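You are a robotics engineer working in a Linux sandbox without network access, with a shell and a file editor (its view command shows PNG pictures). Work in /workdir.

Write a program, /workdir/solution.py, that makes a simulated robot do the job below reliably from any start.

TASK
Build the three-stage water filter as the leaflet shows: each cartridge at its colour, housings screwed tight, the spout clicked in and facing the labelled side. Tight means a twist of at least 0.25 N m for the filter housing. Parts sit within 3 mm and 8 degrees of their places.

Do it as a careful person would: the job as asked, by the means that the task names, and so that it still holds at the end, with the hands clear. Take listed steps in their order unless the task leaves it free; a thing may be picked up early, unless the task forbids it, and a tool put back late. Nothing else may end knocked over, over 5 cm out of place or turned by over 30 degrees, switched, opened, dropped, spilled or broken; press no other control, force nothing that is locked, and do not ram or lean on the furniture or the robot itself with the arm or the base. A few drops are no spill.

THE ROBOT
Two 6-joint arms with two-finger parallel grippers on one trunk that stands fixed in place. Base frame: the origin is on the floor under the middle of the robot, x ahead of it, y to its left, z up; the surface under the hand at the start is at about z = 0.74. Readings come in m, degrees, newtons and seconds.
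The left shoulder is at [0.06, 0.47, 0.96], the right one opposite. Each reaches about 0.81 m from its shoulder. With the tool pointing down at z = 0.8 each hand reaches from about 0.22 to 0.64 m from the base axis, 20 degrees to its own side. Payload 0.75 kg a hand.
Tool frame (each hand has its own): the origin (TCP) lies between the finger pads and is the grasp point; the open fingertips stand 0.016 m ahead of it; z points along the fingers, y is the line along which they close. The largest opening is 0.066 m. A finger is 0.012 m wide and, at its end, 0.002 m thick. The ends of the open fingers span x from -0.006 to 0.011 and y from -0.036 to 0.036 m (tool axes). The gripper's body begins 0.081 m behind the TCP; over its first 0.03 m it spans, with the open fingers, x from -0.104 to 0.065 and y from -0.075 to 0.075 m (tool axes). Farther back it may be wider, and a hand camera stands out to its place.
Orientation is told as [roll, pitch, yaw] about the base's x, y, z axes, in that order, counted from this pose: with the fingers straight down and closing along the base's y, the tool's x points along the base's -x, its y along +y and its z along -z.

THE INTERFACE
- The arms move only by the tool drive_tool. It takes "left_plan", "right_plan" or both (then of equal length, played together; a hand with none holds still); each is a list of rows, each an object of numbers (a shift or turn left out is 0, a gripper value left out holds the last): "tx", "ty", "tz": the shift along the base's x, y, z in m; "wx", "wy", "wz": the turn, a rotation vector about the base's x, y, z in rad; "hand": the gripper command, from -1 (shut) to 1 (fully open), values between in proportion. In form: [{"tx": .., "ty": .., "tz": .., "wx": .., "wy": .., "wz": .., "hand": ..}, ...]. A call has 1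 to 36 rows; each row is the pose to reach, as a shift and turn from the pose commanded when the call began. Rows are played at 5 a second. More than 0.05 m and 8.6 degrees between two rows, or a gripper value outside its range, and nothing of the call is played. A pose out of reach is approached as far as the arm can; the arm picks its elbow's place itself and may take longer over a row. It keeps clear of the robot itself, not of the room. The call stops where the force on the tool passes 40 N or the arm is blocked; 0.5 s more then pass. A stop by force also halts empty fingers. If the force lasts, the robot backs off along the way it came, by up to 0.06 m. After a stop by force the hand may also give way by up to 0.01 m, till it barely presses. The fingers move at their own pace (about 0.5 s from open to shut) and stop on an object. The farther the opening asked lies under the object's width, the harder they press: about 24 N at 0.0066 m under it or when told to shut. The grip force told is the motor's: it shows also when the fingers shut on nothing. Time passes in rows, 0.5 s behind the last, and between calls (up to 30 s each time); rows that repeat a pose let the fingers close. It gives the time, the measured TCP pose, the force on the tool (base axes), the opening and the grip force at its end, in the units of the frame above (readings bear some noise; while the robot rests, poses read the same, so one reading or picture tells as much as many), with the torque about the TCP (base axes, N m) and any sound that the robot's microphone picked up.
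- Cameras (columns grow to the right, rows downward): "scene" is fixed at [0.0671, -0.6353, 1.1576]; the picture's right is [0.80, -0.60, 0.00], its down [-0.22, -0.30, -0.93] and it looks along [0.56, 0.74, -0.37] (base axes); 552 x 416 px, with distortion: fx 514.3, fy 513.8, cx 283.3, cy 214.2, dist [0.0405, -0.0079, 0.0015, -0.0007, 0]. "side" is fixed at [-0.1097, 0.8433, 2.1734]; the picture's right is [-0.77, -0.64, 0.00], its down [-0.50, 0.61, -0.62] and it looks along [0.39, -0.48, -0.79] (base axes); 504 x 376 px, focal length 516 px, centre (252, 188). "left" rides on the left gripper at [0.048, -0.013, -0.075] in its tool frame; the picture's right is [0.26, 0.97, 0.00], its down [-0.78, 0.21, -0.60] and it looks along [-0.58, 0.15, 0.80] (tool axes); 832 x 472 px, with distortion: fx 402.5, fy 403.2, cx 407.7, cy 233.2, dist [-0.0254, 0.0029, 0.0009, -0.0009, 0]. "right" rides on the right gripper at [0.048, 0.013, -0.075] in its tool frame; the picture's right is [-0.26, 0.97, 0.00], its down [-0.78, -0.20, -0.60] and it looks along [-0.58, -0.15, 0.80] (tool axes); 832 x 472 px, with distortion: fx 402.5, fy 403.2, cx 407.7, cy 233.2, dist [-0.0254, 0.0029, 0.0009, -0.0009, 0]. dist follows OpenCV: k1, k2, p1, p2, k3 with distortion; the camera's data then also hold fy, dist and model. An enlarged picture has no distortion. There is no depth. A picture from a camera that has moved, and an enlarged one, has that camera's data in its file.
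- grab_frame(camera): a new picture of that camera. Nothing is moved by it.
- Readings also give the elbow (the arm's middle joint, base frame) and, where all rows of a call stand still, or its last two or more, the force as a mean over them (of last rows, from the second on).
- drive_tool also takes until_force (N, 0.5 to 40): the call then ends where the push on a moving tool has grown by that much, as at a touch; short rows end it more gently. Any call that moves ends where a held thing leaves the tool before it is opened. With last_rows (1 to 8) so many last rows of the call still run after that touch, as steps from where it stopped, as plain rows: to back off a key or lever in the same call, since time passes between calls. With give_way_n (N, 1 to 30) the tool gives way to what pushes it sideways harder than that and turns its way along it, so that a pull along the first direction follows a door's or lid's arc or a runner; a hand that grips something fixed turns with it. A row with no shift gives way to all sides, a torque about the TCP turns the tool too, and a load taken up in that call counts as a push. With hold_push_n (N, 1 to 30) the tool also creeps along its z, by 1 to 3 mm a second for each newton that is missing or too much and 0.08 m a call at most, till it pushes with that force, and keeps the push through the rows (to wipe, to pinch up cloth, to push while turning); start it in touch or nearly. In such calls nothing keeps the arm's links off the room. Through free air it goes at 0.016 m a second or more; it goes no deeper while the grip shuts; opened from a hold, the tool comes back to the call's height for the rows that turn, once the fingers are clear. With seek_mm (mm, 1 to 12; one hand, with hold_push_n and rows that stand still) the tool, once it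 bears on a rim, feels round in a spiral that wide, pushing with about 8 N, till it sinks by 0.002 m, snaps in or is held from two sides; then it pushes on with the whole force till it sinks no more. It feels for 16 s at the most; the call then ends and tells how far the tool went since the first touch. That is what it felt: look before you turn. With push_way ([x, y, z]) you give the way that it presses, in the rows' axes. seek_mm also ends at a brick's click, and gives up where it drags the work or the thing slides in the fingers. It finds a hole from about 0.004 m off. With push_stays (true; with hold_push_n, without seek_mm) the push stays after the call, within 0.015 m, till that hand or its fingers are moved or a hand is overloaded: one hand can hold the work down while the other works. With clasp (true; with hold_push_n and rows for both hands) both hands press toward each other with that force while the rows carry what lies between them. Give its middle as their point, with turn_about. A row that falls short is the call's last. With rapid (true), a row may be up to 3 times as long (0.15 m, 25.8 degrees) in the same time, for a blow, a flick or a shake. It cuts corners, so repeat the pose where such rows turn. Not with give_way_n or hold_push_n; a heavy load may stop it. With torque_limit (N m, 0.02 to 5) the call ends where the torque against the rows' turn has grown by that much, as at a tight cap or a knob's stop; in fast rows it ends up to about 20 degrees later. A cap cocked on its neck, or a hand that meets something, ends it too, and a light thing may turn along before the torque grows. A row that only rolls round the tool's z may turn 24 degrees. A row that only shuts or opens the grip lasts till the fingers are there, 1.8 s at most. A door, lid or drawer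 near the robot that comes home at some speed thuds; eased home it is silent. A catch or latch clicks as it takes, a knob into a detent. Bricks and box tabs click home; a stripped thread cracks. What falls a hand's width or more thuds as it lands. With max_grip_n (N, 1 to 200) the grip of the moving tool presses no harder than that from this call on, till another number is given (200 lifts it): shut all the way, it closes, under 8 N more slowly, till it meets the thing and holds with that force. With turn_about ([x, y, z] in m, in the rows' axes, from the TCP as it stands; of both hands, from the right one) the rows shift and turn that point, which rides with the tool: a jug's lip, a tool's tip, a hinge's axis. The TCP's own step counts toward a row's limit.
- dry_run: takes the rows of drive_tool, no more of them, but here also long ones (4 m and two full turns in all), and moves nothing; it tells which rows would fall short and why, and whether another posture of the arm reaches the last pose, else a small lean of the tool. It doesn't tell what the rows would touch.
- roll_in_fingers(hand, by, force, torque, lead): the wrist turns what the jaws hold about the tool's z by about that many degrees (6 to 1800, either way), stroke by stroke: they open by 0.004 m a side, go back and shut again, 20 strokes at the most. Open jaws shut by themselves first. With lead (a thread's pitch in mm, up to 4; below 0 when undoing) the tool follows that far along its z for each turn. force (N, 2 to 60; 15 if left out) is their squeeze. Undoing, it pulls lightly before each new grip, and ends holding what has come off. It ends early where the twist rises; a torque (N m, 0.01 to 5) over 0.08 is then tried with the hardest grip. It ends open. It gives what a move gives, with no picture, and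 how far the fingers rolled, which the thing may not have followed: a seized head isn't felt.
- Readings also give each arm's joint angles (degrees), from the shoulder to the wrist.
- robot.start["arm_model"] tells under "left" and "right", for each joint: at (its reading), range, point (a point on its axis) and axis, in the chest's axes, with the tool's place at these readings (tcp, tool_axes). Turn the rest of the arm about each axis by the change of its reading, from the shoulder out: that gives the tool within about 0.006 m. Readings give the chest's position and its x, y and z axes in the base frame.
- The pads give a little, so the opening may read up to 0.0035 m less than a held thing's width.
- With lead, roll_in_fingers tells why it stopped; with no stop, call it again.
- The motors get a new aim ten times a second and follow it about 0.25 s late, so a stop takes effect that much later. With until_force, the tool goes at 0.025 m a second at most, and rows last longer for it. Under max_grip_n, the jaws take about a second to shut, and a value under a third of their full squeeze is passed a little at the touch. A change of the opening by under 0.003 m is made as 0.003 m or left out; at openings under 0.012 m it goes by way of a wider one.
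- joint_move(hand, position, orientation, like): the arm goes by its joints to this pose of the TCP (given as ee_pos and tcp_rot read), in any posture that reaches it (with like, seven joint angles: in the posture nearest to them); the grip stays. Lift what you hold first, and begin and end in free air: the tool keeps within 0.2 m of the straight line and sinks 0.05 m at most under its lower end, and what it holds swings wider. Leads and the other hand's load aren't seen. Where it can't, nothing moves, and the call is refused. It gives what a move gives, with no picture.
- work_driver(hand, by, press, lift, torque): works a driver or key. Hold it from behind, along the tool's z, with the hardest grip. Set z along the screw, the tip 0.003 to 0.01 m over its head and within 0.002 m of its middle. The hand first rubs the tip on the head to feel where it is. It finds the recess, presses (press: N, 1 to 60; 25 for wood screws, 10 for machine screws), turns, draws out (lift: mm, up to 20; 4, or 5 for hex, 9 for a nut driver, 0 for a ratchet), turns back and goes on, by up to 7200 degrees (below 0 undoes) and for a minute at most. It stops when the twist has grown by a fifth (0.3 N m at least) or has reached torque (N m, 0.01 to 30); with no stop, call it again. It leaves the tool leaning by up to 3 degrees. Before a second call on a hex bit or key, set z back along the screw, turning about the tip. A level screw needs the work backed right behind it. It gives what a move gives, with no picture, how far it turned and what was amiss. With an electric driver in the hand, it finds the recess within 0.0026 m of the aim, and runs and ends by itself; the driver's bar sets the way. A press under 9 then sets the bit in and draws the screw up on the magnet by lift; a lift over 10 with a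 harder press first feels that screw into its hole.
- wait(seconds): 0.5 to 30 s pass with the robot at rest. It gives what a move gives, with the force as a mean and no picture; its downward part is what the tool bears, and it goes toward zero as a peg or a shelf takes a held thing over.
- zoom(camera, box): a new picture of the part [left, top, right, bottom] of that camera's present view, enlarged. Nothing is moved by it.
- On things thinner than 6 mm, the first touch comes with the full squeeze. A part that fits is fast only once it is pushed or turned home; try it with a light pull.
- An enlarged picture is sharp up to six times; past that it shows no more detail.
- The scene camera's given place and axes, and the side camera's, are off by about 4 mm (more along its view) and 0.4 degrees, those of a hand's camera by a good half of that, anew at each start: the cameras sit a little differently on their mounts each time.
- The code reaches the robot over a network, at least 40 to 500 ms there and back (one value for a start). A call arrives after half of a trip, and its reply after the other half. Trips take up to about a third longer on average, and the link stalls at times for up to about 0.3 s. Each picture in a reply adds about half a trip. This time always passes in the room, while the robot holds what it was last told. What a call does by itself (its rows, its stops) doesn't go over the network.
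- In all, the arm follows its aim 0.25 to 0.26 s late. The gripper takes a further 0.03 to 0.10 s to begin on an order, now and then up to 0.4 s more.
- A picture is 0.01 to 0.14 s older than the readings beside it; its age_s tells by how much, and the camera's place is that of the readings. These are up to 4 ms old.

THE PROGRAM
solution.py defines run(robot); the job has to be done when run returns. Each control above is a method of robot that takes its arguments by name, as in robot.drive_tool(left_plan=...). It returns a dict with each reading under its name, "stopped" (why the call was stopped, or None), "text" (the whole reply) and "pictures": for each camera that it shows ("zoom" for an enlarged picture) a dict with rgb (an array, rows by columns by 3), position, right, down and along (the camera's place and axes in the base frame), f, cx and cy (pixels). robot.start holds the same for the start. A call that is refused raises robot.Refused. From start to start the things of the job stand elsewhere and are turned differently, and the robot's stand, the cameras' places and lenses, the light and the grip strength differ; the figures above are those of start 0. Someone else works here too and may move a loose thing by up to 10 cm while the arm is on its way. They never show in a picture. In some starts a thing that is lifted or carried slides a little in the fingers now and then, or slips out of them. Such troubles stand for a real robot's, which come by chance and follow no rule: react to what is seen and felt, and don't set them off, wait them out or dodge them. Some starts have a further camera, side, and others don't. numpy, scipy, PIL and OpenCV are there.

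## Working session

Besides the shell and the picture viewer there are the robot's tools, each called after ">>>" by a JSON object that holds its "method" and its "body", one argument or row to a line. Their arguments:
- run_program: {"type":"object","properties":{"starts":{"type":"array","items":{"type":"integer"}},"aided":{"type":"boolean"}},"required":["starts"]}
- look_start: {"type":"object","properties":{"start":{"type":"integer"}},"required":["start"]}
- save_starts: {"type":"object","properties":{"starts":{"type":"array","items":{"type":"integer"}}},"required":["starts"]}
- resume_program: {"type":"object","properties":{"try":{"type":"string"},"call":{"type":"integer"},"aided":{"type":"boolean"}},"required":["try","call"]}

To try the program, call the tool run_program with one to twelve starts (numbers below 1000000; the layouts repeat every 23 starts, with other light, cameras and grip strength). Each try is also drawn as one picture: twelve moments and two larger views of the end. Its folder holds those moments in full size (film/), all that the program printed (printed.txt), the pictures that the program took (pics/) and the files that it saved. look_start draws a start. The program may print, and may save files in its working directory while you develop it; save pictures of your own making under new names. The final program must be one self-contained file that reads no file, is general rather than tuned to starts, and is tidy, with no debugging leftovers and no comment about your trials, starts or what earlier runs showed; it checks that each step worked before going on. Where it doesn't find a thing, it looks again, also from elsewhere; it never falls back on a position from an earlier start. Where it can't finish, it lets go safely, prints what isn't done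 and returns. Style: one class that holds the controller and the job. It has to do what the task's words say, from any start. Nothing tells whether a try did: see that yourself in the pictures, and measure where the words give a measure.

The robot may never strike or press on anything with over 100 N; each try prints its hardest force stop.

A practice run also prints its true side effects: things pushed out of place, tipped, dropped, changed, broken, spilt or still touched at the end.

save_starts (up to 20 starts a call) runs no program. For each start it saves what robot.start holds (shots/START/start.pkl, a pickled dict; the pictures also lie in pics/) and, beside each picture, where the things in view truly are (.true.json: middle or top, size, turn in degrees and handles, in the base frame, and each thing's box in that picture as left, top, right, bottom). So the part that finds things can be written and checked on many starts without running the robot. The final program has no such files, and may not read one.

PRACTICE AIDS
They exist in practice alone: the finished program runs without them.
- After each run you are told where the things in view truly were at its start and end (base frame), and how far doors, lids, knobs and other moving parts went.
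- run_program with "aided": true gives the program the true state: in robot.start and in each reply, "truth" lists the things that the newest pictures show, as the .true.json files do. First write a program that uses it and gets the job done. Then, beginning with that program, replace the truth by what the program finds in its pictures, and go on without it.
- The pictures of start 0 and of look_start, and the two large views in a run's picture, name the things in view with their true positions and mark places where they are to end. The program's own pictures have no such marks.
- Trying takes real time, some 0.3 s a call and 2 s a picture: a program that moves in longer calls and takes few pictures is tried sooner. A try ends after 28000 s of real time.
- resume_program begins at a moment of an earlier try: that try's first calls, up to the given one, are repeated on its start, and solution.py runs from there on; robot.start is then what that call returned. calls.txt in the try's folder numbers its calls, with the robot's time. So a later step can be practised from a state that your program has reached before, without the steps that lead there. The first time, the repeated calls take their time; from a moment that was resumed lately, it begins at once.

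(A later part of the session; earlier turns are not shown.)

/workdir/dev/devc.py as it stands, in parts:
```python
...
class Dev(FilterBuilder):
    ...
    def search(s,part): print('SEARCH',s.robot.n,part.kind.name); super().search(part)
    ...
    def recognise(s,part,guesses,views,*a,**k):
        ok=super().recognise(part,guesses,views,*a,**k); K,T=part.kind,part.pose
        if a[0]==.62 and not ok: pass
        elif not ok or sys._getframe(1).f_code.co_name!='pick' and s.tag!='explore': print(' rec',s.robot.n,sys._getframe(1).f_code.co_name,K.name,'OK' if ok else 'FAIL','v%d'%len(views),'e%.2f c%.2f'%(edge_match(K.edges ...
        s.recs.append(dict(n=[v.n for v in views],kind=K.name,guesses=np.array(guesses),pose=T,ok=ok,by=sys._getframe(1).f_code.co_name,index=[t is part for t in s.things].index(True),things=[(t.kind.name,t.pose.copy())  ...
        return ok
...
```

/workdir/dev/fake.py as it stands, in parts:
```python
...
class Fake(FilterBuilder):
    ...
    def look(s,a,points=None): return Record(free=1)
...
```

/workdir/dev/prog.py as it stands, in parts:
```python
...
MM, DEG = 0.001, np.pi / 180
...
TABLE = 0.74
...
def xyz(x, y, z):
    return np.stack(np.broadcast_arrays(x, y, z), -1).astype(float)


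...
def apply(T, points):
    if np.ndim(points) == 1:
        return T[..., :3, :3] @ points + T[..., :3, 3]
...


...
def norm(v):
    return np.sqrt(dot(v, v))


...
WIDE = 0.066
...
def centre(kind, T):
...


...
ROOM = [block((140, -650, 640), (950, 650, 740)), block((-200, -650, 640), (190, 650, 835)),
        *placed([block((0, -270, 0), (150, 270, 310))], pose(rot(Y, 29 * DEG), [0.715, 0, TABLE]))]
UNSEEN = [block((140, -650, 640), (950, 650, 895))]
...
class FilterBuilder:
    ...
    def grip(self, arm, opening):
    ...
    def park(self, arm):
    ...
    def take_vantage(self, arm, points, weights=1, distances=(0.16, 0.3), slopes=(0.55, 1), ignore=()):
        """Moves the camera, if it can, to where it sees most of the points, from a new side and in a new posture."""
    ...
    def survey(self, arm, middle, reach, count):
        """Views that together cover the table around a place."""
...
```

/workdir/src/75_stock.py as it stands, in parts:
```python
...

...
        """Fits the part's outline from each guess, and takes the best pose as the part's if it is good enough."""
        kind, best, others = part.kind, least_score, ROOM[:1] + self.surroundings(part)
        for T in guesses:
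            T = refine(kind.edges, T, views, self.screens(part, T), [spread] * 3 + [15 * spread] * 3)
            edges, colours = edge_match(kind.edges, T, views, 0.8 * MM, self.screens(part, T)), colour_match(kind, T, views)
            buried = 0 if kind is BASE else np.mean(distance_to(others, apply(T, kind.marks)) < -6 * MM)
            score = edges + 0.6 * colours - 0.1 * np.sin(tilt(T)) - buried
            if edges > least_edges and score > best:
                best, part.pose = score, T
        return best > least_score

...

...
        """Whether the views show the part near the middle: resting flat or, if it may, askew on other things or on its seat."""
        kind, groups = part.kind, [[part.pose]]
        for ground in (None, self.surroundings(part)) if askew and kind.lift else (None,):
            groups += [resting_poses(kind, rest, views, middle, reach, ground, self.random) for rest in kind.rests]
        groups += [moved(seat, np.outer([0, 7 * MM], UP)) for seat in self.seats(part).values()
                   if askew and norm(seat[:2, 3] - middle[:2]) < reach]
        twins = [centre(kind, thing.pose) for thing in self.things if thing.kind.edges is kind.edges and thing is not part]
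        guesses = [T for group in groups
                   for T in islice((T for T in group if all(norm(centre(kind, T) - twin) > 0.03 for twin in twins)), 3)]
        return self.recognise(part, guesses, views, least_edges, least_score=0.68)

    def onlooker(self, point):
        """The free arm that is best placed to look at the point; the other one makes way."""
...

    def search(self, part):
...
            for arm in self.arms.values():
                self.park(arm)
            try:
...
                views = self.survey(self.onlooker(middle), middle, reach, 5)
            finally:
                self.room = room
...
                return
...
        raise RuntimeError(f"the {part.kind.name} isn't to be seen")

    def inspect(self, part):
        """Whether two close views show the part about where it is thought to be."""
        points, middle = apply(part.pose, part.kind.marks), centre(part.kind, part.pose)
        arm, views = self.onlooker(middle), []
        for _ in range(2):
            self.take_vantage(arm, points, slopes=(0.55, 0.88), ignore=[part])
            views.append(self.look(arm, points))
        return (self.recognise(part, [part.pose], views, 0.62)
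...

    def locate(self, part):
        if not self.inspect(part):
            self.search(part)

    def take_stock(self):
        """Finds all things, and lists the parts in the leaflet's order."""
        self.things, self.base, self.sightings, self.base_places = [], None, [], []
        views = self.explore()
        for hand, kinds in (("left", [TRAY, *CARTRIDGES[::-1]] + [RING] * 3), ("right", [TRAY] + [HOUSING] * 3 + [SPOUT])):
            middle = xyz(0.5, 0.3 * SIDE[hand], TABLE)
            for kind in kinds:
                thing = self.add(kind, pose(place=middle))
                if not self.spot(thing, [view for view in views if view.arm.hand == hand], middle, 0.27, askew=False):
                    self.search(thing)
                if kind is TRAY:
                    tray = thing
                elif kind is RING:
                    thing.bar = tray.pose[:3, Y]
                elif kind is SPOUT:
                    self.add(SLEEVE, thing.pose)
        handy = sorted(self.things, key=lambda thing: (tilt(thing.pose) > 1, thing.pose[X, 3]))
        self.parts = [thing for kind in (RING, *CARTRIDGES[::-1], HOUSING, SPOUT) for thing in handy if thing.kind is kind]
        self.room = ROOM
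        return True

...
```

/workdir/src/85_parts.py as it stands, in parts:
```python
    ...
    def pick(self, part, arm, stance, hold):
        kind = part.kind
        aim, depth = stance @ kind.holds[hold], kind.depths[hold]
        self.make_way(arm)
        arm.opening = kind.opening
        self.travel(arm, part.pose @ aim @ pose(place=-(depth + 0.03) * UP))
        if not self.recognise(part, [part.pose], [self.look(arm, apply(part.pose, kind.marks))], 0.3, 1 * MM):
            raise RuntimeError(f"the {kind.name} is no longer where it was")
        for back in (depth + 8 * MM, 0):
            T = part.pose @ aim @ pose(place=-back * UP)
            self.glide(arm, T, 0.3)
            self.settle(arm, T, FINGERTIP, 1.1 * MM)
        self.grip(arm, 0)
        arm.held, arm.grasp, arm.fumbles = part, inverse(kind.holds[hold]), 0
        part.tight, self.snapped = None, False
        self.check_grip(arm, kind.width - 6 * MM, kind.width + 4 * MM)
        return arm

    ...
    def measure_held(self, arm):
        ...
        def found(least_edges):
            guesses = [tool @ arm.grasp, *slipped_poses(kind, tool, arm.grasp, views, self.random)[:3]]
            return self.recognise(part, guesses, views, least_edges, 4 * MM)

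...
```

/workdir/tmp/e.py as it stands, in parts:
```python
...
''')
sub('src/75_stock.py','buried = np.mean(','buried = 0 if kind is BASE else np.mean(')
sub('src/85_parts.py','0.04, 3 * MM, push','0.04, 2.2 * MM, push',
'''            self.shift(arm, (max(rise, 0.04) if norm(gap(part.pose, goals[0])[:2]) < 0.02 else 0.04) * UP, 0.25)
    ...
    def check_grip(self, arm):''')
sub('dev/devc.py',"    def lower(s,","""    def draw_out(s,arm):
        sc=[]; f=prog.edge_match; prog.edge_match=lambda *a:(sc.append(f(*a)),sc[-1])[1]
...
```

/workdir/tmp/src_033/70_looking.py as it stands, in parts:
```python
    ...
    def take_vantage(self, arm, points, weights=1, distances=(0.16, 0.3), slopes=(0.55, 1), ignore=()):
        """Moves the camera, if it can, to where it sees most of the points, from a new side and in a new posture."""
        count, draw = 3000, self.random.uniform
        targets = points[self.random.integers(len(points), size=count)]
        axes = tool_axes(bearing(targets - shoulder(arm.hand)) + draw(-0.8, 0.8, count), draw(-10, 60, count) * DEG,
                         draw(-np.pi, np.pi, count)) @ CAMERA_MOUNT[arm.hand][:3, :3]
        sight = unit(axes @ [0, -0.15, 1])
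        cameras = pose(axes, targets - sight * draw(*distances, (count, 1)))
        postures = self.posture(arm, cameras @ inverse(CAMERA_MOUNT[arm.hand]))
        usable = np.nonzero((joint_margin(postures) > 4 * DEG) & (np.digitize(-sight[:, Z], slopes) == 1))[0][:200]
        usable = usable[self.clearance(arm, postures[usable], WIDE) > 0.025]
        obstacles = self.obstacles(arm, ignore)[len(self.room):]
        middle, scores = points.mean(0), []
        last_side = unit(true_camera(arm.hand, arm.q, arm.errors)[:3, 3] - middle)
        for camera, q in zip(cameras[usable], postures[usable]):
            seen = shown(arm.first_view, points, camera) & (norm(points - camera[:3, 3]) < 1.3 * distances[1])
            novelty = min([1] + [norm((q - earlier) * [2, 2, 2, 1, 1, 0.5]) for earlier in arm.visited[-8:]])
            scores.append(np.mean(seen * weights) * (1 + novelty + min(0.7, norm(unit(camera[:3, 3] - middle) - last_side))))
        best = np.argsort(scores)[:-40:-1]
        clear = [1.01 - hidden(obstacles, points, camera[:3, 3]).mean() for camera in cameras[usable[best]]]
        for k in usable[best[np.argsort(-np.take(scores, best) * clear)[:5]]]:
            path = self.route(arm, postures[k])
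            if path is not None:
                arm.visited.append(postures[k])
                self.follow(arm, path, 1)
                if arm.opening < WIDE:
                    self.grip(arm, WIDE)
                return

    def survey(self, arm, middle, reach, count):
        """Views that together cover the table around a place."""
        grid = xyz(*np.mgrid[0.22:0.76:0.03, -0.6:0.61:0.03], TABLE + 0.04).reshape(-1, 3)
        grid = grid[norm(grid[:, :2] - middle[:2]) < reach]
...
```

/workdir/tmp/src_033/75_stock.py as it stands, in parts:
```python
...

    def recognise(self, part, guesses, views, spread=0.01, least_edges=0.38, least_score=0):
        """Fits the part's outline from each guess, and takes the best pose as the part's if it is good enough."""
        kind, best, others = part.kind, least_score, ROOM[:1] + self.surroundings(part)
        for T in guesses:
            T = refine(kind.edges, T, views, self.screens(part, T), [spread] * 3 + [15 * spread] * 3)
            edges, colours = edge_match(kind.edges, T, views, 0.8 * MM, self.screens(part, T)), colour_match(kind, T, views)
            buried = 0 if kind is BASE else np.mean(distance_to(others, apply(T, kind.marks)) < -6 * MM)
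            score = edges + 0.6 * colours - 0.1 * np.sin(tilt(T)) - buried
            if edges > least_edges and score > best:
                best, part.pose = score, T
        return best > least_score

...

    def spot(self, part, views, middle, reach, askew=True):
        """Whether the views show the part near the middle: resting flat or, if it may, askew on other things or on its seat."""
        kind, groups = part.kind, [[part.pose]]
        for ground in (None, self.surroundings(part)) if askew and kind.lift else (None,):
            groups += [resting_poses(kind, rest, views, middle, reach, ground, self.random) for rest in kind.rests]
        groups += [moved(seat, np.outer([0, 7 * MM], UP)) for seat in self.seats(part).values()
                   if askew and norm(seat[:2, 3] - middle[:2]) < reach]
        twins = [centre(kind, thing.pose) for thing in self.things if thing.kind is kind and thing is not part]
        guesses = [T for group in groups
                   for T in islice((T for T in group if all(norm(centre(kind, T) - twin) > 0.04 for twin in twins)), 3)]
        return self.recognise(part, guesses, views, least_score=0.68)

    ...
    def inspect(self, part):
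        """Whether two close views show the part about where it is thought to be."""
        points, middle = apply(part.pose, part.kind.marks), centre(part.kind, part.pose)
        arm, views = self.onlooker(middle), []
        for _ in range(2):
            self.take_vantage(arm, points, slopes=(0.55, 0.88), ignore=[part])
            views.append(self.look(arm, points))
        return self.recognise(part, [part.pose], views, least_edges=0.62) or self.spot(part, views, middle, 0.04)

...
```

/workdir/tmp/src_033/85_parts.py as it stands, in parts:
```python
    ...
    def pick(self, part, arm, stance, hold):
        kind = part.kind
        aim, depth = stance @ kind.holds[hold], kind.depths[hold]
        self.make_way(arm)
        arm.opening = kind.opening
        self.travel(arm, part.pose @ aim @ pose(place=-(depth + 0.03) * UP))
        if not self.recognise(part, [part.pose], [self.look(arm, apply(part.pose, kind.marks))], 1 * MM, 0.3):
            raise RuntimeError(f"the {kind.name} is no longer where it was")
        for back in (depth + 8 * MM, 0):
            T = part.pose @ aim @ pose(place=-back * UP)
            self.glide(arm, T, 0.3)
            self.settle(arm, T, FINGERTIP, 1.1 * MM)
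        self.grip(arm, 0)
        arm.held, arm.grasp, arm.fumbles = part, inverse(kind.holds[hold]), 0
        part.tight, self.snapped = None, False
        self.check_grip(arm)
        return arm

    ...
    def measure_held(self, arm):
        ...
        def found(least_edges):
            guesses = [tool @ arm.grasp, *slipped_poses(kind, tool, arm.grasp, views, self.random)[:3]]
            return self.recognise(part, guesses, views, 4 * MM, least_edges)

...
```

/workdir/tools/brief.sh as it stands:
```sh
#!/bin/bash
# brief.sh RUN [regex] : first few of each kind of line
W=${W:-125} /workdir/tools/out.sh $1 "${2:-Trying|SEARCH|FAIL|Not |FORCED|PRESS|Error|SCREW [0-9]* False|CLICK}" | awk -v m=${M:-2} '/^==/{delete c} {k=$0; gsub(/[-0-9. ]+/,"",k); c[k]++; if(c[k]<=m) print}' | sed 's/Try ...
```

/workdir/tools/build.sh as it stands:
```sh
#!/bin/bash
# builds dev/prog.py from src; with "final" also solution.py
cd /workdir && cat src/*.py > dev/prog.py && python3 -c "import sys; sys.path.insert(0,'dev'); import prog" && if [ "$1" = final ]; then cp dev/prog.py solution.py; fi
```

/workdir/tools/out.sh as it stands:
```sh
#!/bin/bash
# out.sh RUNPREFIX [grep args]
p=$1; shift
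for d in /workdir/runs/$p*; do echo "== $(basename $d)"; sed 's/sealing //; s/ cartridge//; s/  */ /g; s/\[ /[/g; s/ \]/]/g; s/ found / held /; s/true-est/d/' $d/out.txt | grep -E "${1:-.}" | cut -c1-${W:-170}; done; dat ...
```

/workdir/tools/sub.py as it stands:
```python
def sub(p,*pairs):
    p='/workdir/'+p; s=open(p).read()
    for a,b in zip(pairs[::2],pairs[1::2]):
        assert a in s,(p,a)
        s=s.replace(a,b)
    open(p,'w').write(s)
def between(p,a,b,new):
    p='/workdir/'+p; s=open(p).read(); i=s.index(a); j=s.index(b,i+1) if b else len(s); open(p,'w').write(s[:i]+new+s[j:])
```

```bash
cd /workdir && python - <<'E'
import sys; sys.path.insert(0,'tools')
from sub import *
between('src/75_stock.py','    def search(self, part):','    def take_stock(self):','''    def search(self, part):
        """Looks for the part from a safe height: around where it was, then all over the table. A close look checks a find."""
        last, room, near = part.pose, self.room, centre(part.kind, part.pose)
        thirds = sorted(xyz(0.47, [0, 0.35, -0.35], TABLE), key=lambda middle: norm(middle - near))
        for middle, reach in [(near, 0.14), (near, 0.2)] + [(middle, 0.3) for middle in thirds]:
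            for arm in self.arms.values():
                self.park(arm)
            try:
                self.room = ROOM + UNSEEN
                views = self.survey(self.onlooker(middle), middle, reach, 5)
            finally:
                self.room = room
            if self.spot(part, views, middle, reach) and self.inspect(part):
                return
            part.pose = last
        part.tries += 4
        raise RuntimeError(f"the {part.kind.name} isn't to be seen")

    def inspect(self, part):
        """Whether two close views show the part about where it is thought to be."""
        points, middle = apply(part.pose, part.kind.marks), centre(part.kind, part.pose)
        arm, views = self.onlooker(middle), []
        for _ in range(2):
            self.take_vantage(arm, points, slopes=(0.55, 0.88), ignore=[part])
            views.append(self.look(arm, points))
        return (self.recognise(part, [part.pose], views, least_edges=0.62)
                or self.spot(part, views, middle, 0.04, least_edges=0.53 if part.kind.lift else 0.38))

    def locate(self, part):
        if not self.inspect(part):
            self.search(part)

''')
sub('src/75_stock.py','def spot(self, part, views, middle, reach, askew=True):','def spot(self, part, views, middle, reach, askew=True, least_edges=0.38):',
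'return self.recognise(part, guesses, views, least_score=0.68)','return self.recognise(part, guesses, views, least_edges=least_edges, least_score=0.68)',
'def recognise(self, part, guesses, views, spread=0.01, least_edges=0.38, least_score=0):','def recognise(self, part, guesses, views, least_edges, spread=0.01, least_score=0):',
'guesses, views, least_edges=least_edges, least','guesses, views, least_edges, least','views, least_edges=0.62)','views, 0.62)')
sub('src/85_parts.py','kind.marks))], 1 * MM, 0.3)','kind.marks))], 0.3, 1 * MM)','views, 4 * MM, least_edges)','views, least_edges, 4 * MM)')
sub('dev/devc.py',"if k.get('least_edges')==.62 and not ok","if a[0]==.62 and not ok")
E
tools/build.sh; grep -n "recognise" dev/fake.py tools/*.py | cut -c1-170; cat tools/fake.sh; cat dev/fake.py | cut -c1-200
```

```text
dev/fake.py:30:    def recognise(s,part,guesses,*a,**k): part.pose=guesses[0]; return True
tools/held.py:10:                c.recognise(p,g,V,4*MM,-1,-1); P.append(p.pose)
tools/spots.py:14:                c.recognise(p,g,V,least_edges=0,least_colours=.3)
tools/stock.py:13:            K,V,c,p=setup(R,r); nb+=1; ok=c.recognise(p,r['guesses'],V,least_edges=0); out.append('B%.0f'%(100*edge_match(K.edges,p.pose,V,.8*MM,c.scree
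#!/bin/bash
cd /workdir; export OMP_NUM_THREADS=1; python3 dev/fake.py $1 0 1 2 3 4 5 6 7 8 9 > tmp/f1.txt 2>&1 & python3 dev/fake.py $1 10 11 12 13 14 15 16 17 18 19 > tmp/f2.txt 2>&1; wait; cat tmp/f1.txt tmp/f2.txt | sed 's/  */ /g' | cut -c1-260
"""kinematic dry run of the whole job; vision replaced by belief"""
import sys; sys.path[:0]=['/workdir/dev','/workdir/tools']
from devc import *
from truth import truth
prog.slipped_poses=lambda *a:[]; prog.free_of_fingers=lambda v,*a,f=free_of_fingers:f(v,*a) if hasattr(v,"rgb") else 1
class Fake(FilterBuilder):
    def __init__(s,st,seed=0):
        super().__init__(Record(Refused=KeyError,start=pickle.load(open(f'/workdir/shots/{st}/start.pkl','rb')))); s.room=ROOM; s.out=[]; s.rows=0; s.calls=0; s.random=np.random.default_rng(seed)
        for a in s.arms.values():
            if seed: a.errors=s.random.normal(size=17)*ERROR_SPREAD
            a.q=s.posture(a,pose(tool_axes(0,0),[0.3,0.48*SIDE[a.hand],1.02])); s.anchor(a)
        tr=truth(st)
        for t in tr:
            th=s.add(*true_thing(t))
            if th.kind is BASE: s.base=th; th.unsettled=False; s.base_places=[flat_place(th.pose)]
            if th.kind is RING: th.bar=rot(Z,t['yaw']*DEG+np.pi/2)[:,Y]
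            if th.kind is SPOUT: s.add(SLEEVE,th.pose)
        names=[t['name'] for t in tr]; r=[t for t in tr if 'ring' in t['name'] or 'filter cartridge' in t['name']]
        if 'cartridge tray' not in names: s.add(TRAY,flat_pose([*np.mean([t['centre'] for t in r],0)[:2],r[0]['yaw']*DEG+np.pi/2]))
        if 'housing tray' not in names:
            t=[t for t in tr if 'spout' in t['name']][0]; s.add(TRAY,flat_pose([*t['centre'][:2],t['yaw']*DEG+np.pi/2])@pose(place=[0,.055,0]))
    def anchor(s,a): a.goal=a.command=a.q; a.way=np.zeros(6)
    def play(s,a,commands,**o):
        a.q=a.goal; a.command=commands[-1]; s.rows+=len(commands); s.calls+=1
        if a.opening: a.width=a.opening
        elif not a.held:
            t=min(s.things,key=lambda t:distance_to(placed(t.kind.solids,t.pose),apply(s.tool(a),FINGERTIP))+(t.kind is TRAY)); a.width=getattr(t.kind,'width',.046)
        if 'torque_limit' in o: raise RuntimeError('torque')
    def look(s,a,points=None): return Record(free=1)
    def recognise(s,part,guesses,*a,**k): part.pose=guesses[0]; return True
    def note_base(s,v):
        if s.base.unsettled: s.base_places.append(0)
        s.base.unsettled=False; return True
    def take_stock(s):
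        handy = sorted(s.things, key=lambda thing: (tilt(thing.pose) > 1, thing.pose[X, 3]))
        s.parts = [thing for kind in (RING, *CARTRIDGES[::-1], HOUSING, SPOUT) for thing in handy if thing.kind is kind]; return True
    def draw_out(s,arm): prog.edge_match=lambda *a:1; super().draw_out(arm)
    def click(s,p): super().click(p); s.snapped=True
    def stopovers(s,p,*a): r=super().stopovers(p,*a); s.out.append(' S%d'%(len(r)/len(p.kind.turns))+''.join('+-'[int(T[2,1]<0)] for T in r[:8] if p.kind is SPOUT)); return r
    def pull_clear(s,p): s.out.append(' pull'+'+-'[int(p.pose[2,1]<0)]); super().pull_clear(p)
    def plan_slide(s):
        arm,T,pull=plan=super().plan_slide(); p=flat_place(s.base.pose); n=apply(inverse(s.base.pose)@T,FINGERTIP)[0]
        for i in range(20):
            lever=n*rot(Z,p[2])[:2,0]; d=pull[:2]/20; sw=(lever[0]*d[1]-lever[1]*d[0])/(.11**2+n*n)
            p=np.r_[p[:2]+lever+d-n*rot(Z,p[2]+sw)[:2,0],p[2]+sw]
        s.next=flat_pose(p+s.random.normal(size=3)*[.003,.003,.03]); s.out.append('.'); return plan
    def study_base(s,arm,n):
        if hasattr(s,'next'): s.base.pose=s.next
        super().study_base(arm,min(n,1))
    def let_go(s,arm,*a): T=s.tool(arm,arm.goal); super().let_go(arm,*a); norm(gap(s.tool(arm,arm.goal),T)[:2])>.005 and s.out.append('<')
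    def set_down(s,arm,*p): part=arm.held; super().set_down(arm,*p); s.out.append(' down%s t%.0f'%(part.pose[:2,3],tilt(part.pose)/DEG))
    def pick(s,part,arm,stance,hold):
        h=part.kind.holds[hold]; aim=stance@h
        s.out.append(' %s%s%s%.0f/%.0f%s%.0f'%(part.kind.name[0] if part.kind is not RING else 'r','L' if tilt(part.pose)>1 else '',arm.hand[0].upper(),180-tilt(part.pose@aim)/DEG,180-tilt(h)/DEG,('o'
if __name__=='__main__':
    seed=int(sys.argv[1])
    for st in map(int,sys.argv[2:]):
        c=Fake(st,seed); t0=time.time(); prog.print=lambda m:c.out.append(' !'+m.replace('Trying again, since ','')) if not c.out or m[-20:] not in c.out[-1] else None
        try: c.run()
        except ValueError as e: c.out.append(' ValueError %s'%e)
        print(st,np.round(flat_place(c.base.pose)*[1000,1000,1/DEG]),''.join(c.out).split(' !Not')[0],'| %d calls %.0fs cpu %.0f'%(c.calls,c.rows/5+c.calls*.8,time.time()-t0),flush=True)
```

```bash
cd /workdir && cat > tmp/t2.py <<'E'
import sys; sys.path[:0]=['/workdir/dev','/workdir/tools']
from fake import *
for st in (1,5):
    c=Fake(st,1); c.room=ROOM+UNSEEN; o=[]
    for t in c.things:
        if t.kind is SLEEVE: continue
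        n=sum(len(a.visited) for a in c.arms.values()); c.inspect(t); o.append('%s%d'%(t.kind.name[0],sum(len(a.visited) for a in c.arms.values())-n))
    print(st,*o)
E
export OMP_NUM_THREADS=1; python tmp/t2.py; nohup python tools/fakenew.py $(seq 100 144) > tmp/new2a.txt 2>&1 &
cd /workdir; export OMP_NUM_THREADS=1; nohup python tools/fakenew.py $(seq 145 189) > tmp/new2b.txt 2>&1 &
sleep 540; cd /workdir; cat tmp/new2?.txt | wc -l; for f in tmp/new1.txt "tmp/new2a.txt tmp/new2b.txt"; do for k in FAIL '!' pull down; do echo -n "$k $(cat $f | grep -c -- $k) "; done; echo; done
```

```text
1 b2 b2 h2 h2 h2 s2 o2 s1 s1 s0 w2 t1 t0
5 b2 b2 h2 h2 h2 s2 o2 s1 s1 s0 w2 t0 t0
66
FAIL 0 ! 1 pull 0 down 0 
FAIL 0 ! 0 pull 0 down 0 
```

```bash
cd /workdir && python - <<'E'
import sys; sys.path.insert(0,'tools')
from sub import *
sub('src/70_looking.py','''                    self.grip(arm, WIDE)
                return

''','''                    self.grip(arm, WIDE)
                return
        if distances[1] < 0.4:
            self.take_vantage(arm, points, weights, (0.26, 0.4), (slopes[0], 1), ignore)

''')
E
tools/build.sh; export OMP_NUM_THREADS=1; python tmp/t2.py; sleep 170; cat tmp/new2?.txt | wc -l; grep -h -E 'FAIL|!|pull|down' tmp/new2?.txt | cut -c1-250; head -c 400 solution.py
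```

```text
1 b2 b2 h2 h2 h2 s2 o2 s2 s2 s2 w2 t2 t2
5 b2 b2 h2 h2 h2 s2 o2 s2 s2 s2 w2 t2 t2
90
import sys; sys.path.insert(0,'/workdir/dev')
from devc import *
def run(robot):
    print=divert(); c=Dev(robot)
    try: c.run()
    except Exception: print(traceback.format_exc())
    finally: c.save()
```

>>> {"method": "run_program", "body": {
  "starts": [48,53,49,59,54,46],
  "aided": true
}}

```text
start 48: the program ran to its end; ended at 1764 s after 737 calls; force stops 0; side effects: none; picture: runs/034_start48/film.png
truly, at the start (base frame, m): filter base middle [0.565, 0.04, 0.77], turned 94.0 degrees; sealing ring middle [0.48, 0.319, 0.753], turned -92.0 degrees; white filter cartridge middle [0.66, 0.406, 0.79], turned -92.0 degrees; sealing ring middle [0.568, 0.315, 0.753], turned -92.0 degrees; black filter cartridge middle [0.484, 0.414, 0.79], turned -92.0 degrees; sealing ring middle [0.656, 0.311, 0.753], turned -92.0 degrees; orange filter cartridge middle [0.572, 0.41, 0.79], turned -92.0 degrees; filter housing middle [0.474, -0.239, 0.772], turned -103.0 degrees; filter housing middle [0.577, -0.221, 0.801], turned -93.0 degrees; filter housing middle [0.665, -0.225, 0.801], turned -93.0 degrees; filter spout middle [0.571, -0.321, 0.818], turned -93.0 degrees; housing tray middle [0.575, -0.266, 0.751], turned -93.0 degrees
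truly, at the end (base frame, m): filter base middle [0.334, -0.045, 0.77], turned -113.0 degrees; sealing ring middle [0.311, -0.101, 0.771], turned 77.0 degrees; white filter cartridge middle [0.376, 0.054, 0.831], turned -150.0 degrees; sealing ring middle [0.344, -0.022, 0.771], turned -143.0 degrees; black filter cartridge middle [0.344, -0.023, 0.831], turned 87.0 degrees; sealing ring middle [0.375, 0.054, 0.771], turned -128.0 degrees; orange filter cartridge middle [0.312, -0.101, 0.831], turned -178.0 degrees; filter housing middle [0.311, -0.1, 0.831], turned -58.0 degrees; filter housing middle [0.376, 0.054, 0.831], turned -32.0 degrees; filter housing middle [0.344, -0.023, 0.831], turned -42.0 degrees; filter spout middle [0.259, -0.149, 0.846], turned -114.0 degrees; cartridge tray middle [0.569, 0.36, 0.747], turned -92.0 degrees; housing tray middle [0.575, -0.266, 0.751], turned -93.0 degrees

start 53: the program ran to its end; ended at 2084 s after 709 calls; force stops 1, the hardest at 40 N; side effects: none; picture: runs/034_start53/film.png
truly, at the start (base frame, m): filter base middle [0.599, 0.035, 0.77], turned 71.0 degrees; sealing ring middle [0.464, 0.331, 0.753], turned -94.0 degrees; white filter cartridge middle [0.646, 0.414, 0.79], turned -94.0 degrees; sealing ring middle [0.552, 0.325, 0.753], turned -94.0 degrees; black filter cartridge middle [0.47, 0.426, 0.79], turned -94.0 degrees; sealing ring middle [0.64, 0.32, 0.753], turned -94.0 degrees; orange filter cartridge middle [0.558, 0.42, 0.79], turned -94.0 degrees; filter housing middle [0.492, -0.257, 0.772], turned 2.0 degrees; filter housing middle [0.547, -0.24, 0.801], turned -98.0 degrees; filter housing middle [0.634, -0.251, 0.801], turned -98.0 degrees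; filter spout middle [0.532, -0.339, 0.818], turned -98.0 degrees; cartridge tray middle [0.555, 0.37, 0.747], turned -94.0 degrees
truly, at the end (base frame, m): filter base middle [0.325, 0.0, 0.77], turned -59.0 degrees; sealing ring middle [0.356, -0.051, 0.771], turned -3.0 degrees; white filter cartridge middle [0.269, 0.092, 0.831], turned -111.0 degrees; sealing ring middle [0.313, 0.02, 0.771], turned -137.0 degrees; black filter cartridge middle [0.313, 0.021, 0.831], turned -153.0 degrees; sealing ring middle [0.269, 0.091, 0.771], turned -144.0 degrees; orange filter cartridge middle [0.356, -0.051, 0.831], turned -171.0 degrees; filter housing middle [0.356, -0.051, 0.831], turned 142.0 degrees; filter housing middle [0.269, 0.092, 0.831], turned -18.0 degrees; filter housing middle [0.313, 0.02, 0.831], turned -25.0 degrees; filter spout middle [0.366, -0.122, 0.846], turned -58.0 degrees; cartridge tray middle [0.554, 0.371, 0.747], turned -94.0 degrees; housing tray middle [0.541, -0.284, 0.751], turned -98.0 degrees

start 49: the program ran to its end; ended at 1599 s after 647 calls; force stops 0; side effects: none; picture: runs/034_start49/film.png
truly, at the start (base frame, m): filter base middle [0.52, -0.016, 0.77], turned 179.0 degrees; sealing ring middle [0.458, 0.225, 0.753], turned -98.0 degrees; white filter cartridge middle [0.646, 0.293, 0.79], turned -98.0 degrees; sealing ring middle [0.545, 0.212, 0.753], turned -98.0 degrees; black filter cartridge middle [0.472, 0.319, 0.79], turned -98.0 degrees; sealing ring middle [0.632, 0.199, 0.753], turned -98.0 degrees; orange filter cartridge middle [0.559, 0.306, 0.79], turned -98.0 degrees; filter housing middle [0.402, -0.327, 0.768], turned 83.0 degrees; filter housing middle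 [0.582, -0.312, 0.801], turned -94.0 degrees; filter housing middle [0.67, -0.319, 0.801], turned -94.0 degrees; filter spout middle [0.574, -0.412, 0.818], turned -94.0 degrees; cartridge tray middle [0.552, 0.256, 0.747], turned -98.0 degrees
truly, at the end (base frame, m): filter base middle [0.35, -0.042, 0.77], turned -122.0 degrees; sealing ring middle [0.318, -0.093, 0.771], turned 179.0 degrees; white filter cartridge middle [0.407, 0.05, 0.831], turned -148.0 degrees; sealing ring middle [0.363, -0.022, 0.771], turned -125.0 degrees; black filter cartridge middle [0.362, -0.021, 0.831], turned -165.0 degrees; sealing ring middle [0.408, 0.049, 0.771], turned -114.0 degrees; orange filter cartridge middle [0.318, -0.093, 0.831], turned -128.0 degrees; filter housing middle [0.319, -0.093, 0.831], turned 162.0 degrees; filter housing middle [0.407, 0.05, 0.831], turned -25.0 degrees; filter housing middle [0.363, -0.021, 0.831], turned -50.0 degrees; filter spout middle [0.26, -0.132, 0.846], turned -123.0 degrees; housing tray middle [0.579, -0.357, 0.751], turned -94.0 degrees; cartridge tray middle [0.552, 0.256, 0.747], turned -98.0 degrees

start 59: the program ran to its end; ended at 1493 s after 605 calls; force stops 0; side effects: none; picture: runs/034_start59/film.png
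truly, at the start (base frame, m): filter base middle [0.574, 0.038, 0.77], turned -113.0 degrees; sealing ring middle [0.464, 0.315, 0.753], turned -85.0 degrees; white filter cartridge middle [0.631, 0.425, 0.79], turned -85.0 degrees; sealing ring middle [0.552, 0.323, 0.753], turned -85.0 degrees; black filter cartridge middle [0.456, 0.41, 0.79], turned -85.0 degrees; sealing ring middle [0.64, 0.331, 0.753], turned -85.0 degrees; orange filter cartridge middle [0.544, 0.418, 0.79], turned -85.0 degrees; filter housing middle [0.472, -0.222, 0.801], turned -97.0 degrees; filter housing middle [0.559, -0.232, 0.801], turned -97.0 degrees; filter housing middle [0.646, -0.242, 0.801], turned -97.0 degrees; filter spout middle [0.546, -0.331, 0.818], turned -97.0 degrees; cartridge tray middle [0.548, 0.368, 0.747], turned -85.0 degrees; housing tray middle [0.554, -0.276, 0.751], turned -97.0 degrees
truly, at the end (base frame, m): filter base middle [0.324, 0.014, 0.77], turned -92.0 degrees; sealing ring middle [0.321, -0.046, 0.771], turned 106.0 degrees; white filter cartridge middle [0.328, 0.122, 0.831], turned -134.0 degrees; sealing ring middle [0.326, 0.039, 0.771], turned -133.0 degrees; black filter cartridge middle [0.325, 0.039, 0.831], turned -137.0 degrees; sealing ring middle [0.329, 0.122, 0.771], turned -126.0 degrees; orange filter cartridge middle [0.322, -0.045, 0.831], turned -176.0 degrees; filter housing middle [0.329, 0.122, 0.831], turned -24.0 degrees; filter housing middle [0.325, 0.038, 0.831], turned -12.0 degrees; filter housing middle [0.322, -0.046, 0.831], turned -53.0 degrees; filter spout middle [0.291, -0.11, 0.846], turned -91.0 degrees; cartridge tray middle [0.547, 0.368, 0.747], turned -85.0 degrees; housing tray middle [0.554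, -0.276, 0.751], turned -97.0 degrees

start 54: the program ran to its end; ended at 1500 s after 632 calls; force stops 0; side effects: none; picture: runs/034_start54/film.png
truly, at the start (base frame, m): filter base middle [0.498, 0.017, 0.77], turned -57.0 degrees; sealing ring middle [0.476, 0.277, 0.753], turned -93.0 degrees; white filter cartridge middle [0.657, 0.361, 0.79], turned -93.0 degrees; sealing ring middle [0.564, 0.272, 0.753], turned -93.0 degrees; black filter cartridge middle [0.481, 0.372, 0.79], turned -93.0 degrees; sealing ring middle [0.651, 0.267, 0.753], turned -93.0 degrees; orange filter cartridge middle [0.569, 0.366, 0.79], turned -93.0 degrees; filter housing middle [0.479, -0.264, 0.801], turned -100.0 degrees; filter housing middle [0.566, -0.279, 0.801], turned -100.0 degrees; filter housing middle [0.653, -0.294, 0.801], turned -100.0 degrees; filter spout middle [0.548, -0.377, 0.818], turned -100.0 degrees; cartridge tray middle [0.566, 0.317, 0.747], turned -93.0 degrees
truly, at the end (base frame, m): filter base middle [0.367, 0.006, 0.77], turned -73.0 degrees; sealing ring middle [0.384, -0.052, 0.771], turned 37.0 degrees; white filter cartridge middle [0.335, 0.109, 0.831], turned -101.0 degrees; sealing ring middle [0.358, 0.029, 0.771], turned -128.0 degrees; black filter cartridge middle [0.359, 0.029, 0.831], turned -161.0 degrees; sealing ring middle [0.335, 0.108, 0.771], turned -124.0 degrees; orange filter cartridge middle [0.384, -0.051, 0.831], turned -169.0 degrees; filter housing middle [0.335, 0.109, 0.831], turned 25.0 degrees; filter housing middle [0.359, 0.029, 0.831], turned 21.0 degrees; filter housing middle [0.384, -0.052, 0.831], turned -66.0 degrees; filter spout middle [0.376, -0.123, 0.846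], turned -72.0 degrees; housing tray middle [0.558, -0.323, 0.751], turned -100.0 degrees; cartridge tray middle [0.565, 0.317, 0.747], turned -93.0 degrees

start 46: the program ran to its end; ended at 1591 s after 641 calls; force stops 0; side effects: none; picture: runs/034_start46/film.png
truly, at the start (base frame, m): filter base middle [0.503, 0.04, 0.77], turned 151.0 degrees; sealing ring middle [0.477, 0.268, 0.753], turned -80.0 degrees; white filter cartridge middle [0.634, 0.392, 0.79], turned -80.0 degrees; sealing ring middle [0.564, 0.283, 0.753], turned -80.0 degrees; black filter cartridge middle [0.461, 0.361, 0.79], turned -80.0 degrees; sealing ring middle [0.651, 0.298, 0.753], turned -80.0 degrees; orange filter cartridge middle [0.548, 0.377, 0.79], turned -80.0 degrees; filter housing middle [0.346, -0.211, 0.768], turned -125.0 degrees; filter housing middle [0.575, -0.196, 0.801], turned -87.0 degrees; filter housing middle [0.663, -0.192, 0.801], turned -87.0 degrees; filter spout middle [0.579, -0.296, 0.818], turned -87.0 degrees; cartridge tray middle [0.556, 0.327, 0.747], turned -80.0 degrees
truly, at the end (base frame, m): filter base middle [0.312, 0.015, 0.77], turned -125.0 degrees; sealing ring middle [0.278, -0.034, 0.771], turned -107.0 degrees; white filter cartridge middle [0.374, 0.103, 0.831], turned -155.0 degrees; sealing ring middle [0.325, 0.035, 0.771], turned -119.0 degrees; black filter cartridge middle [0.325, 0.035, 0.831], turned -126.0 degrees; sealing ring middle [0.374, 0.103, 0.771], turned -97.0 degrees; orange filter cartridge middle [0.276, -0.034, 0.831], turned -133.0 degrees; filter housing middle [0.277, -0.034, 0.831], turned -90.0 degrees; filter housing middle [0.374, 0.104, 0.831], turned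 -45.0 degrees; filter housing middle [0.326, 0.035, 0.831], turned -37.0 degrees; filter spout middle [0.216, -0.07, 0.846], turned -125.0 degrees; cartridge tray middle [0.555, 0.328, 0.747], turned -80.0 degrees
```

```bash
cd /workdir && for s in 48 53 49 59 54 46; do M=2 W=135 tools/brief.sh 034_start$s 'Trying|SEARCH|FAIL|Not |PRESS|Error|SCREW [0-9]* False|LOWER|BACK|DRAW|HEARD [0-9]* [^s]|built' | head -30; done
```

```text
== 034_start48
PRESS 330
PRESS 339
 LOWER 558 housing 3 False
DRAW 694 [0.01 0.21] sag 1.8
The filter is built.
05:16
== 034_start53
! the base isn't seen well enough.
DRAW 661 [0.37 0.47] sag 0.6
The filter is built.
05:16
== 034_start49
 LOWER 173 ring 3 True
PRESS 215
PRESS 259
DRAW 604 [0.42 0.23] sag 1.3
The filter is built.
05:16
== 034_start59
DRAW 555 [0.16 0.47] sag 0.9
 LOWER 568 spout 3 True
The filter is built.
05:16
== 034_start54
PRESS 142
PRESS 154
 LOWER 243 orange 3 True
DRAW 586 [0.31 0.44] sag 2.0
 LOWER 596 spout 3 True
The filter is built.
05:16
== 034_start46
DRAW 591 [0.45 0.26] sag 0.0
 LOWER 601 spout 3 True
The filter is built.
05:16
```

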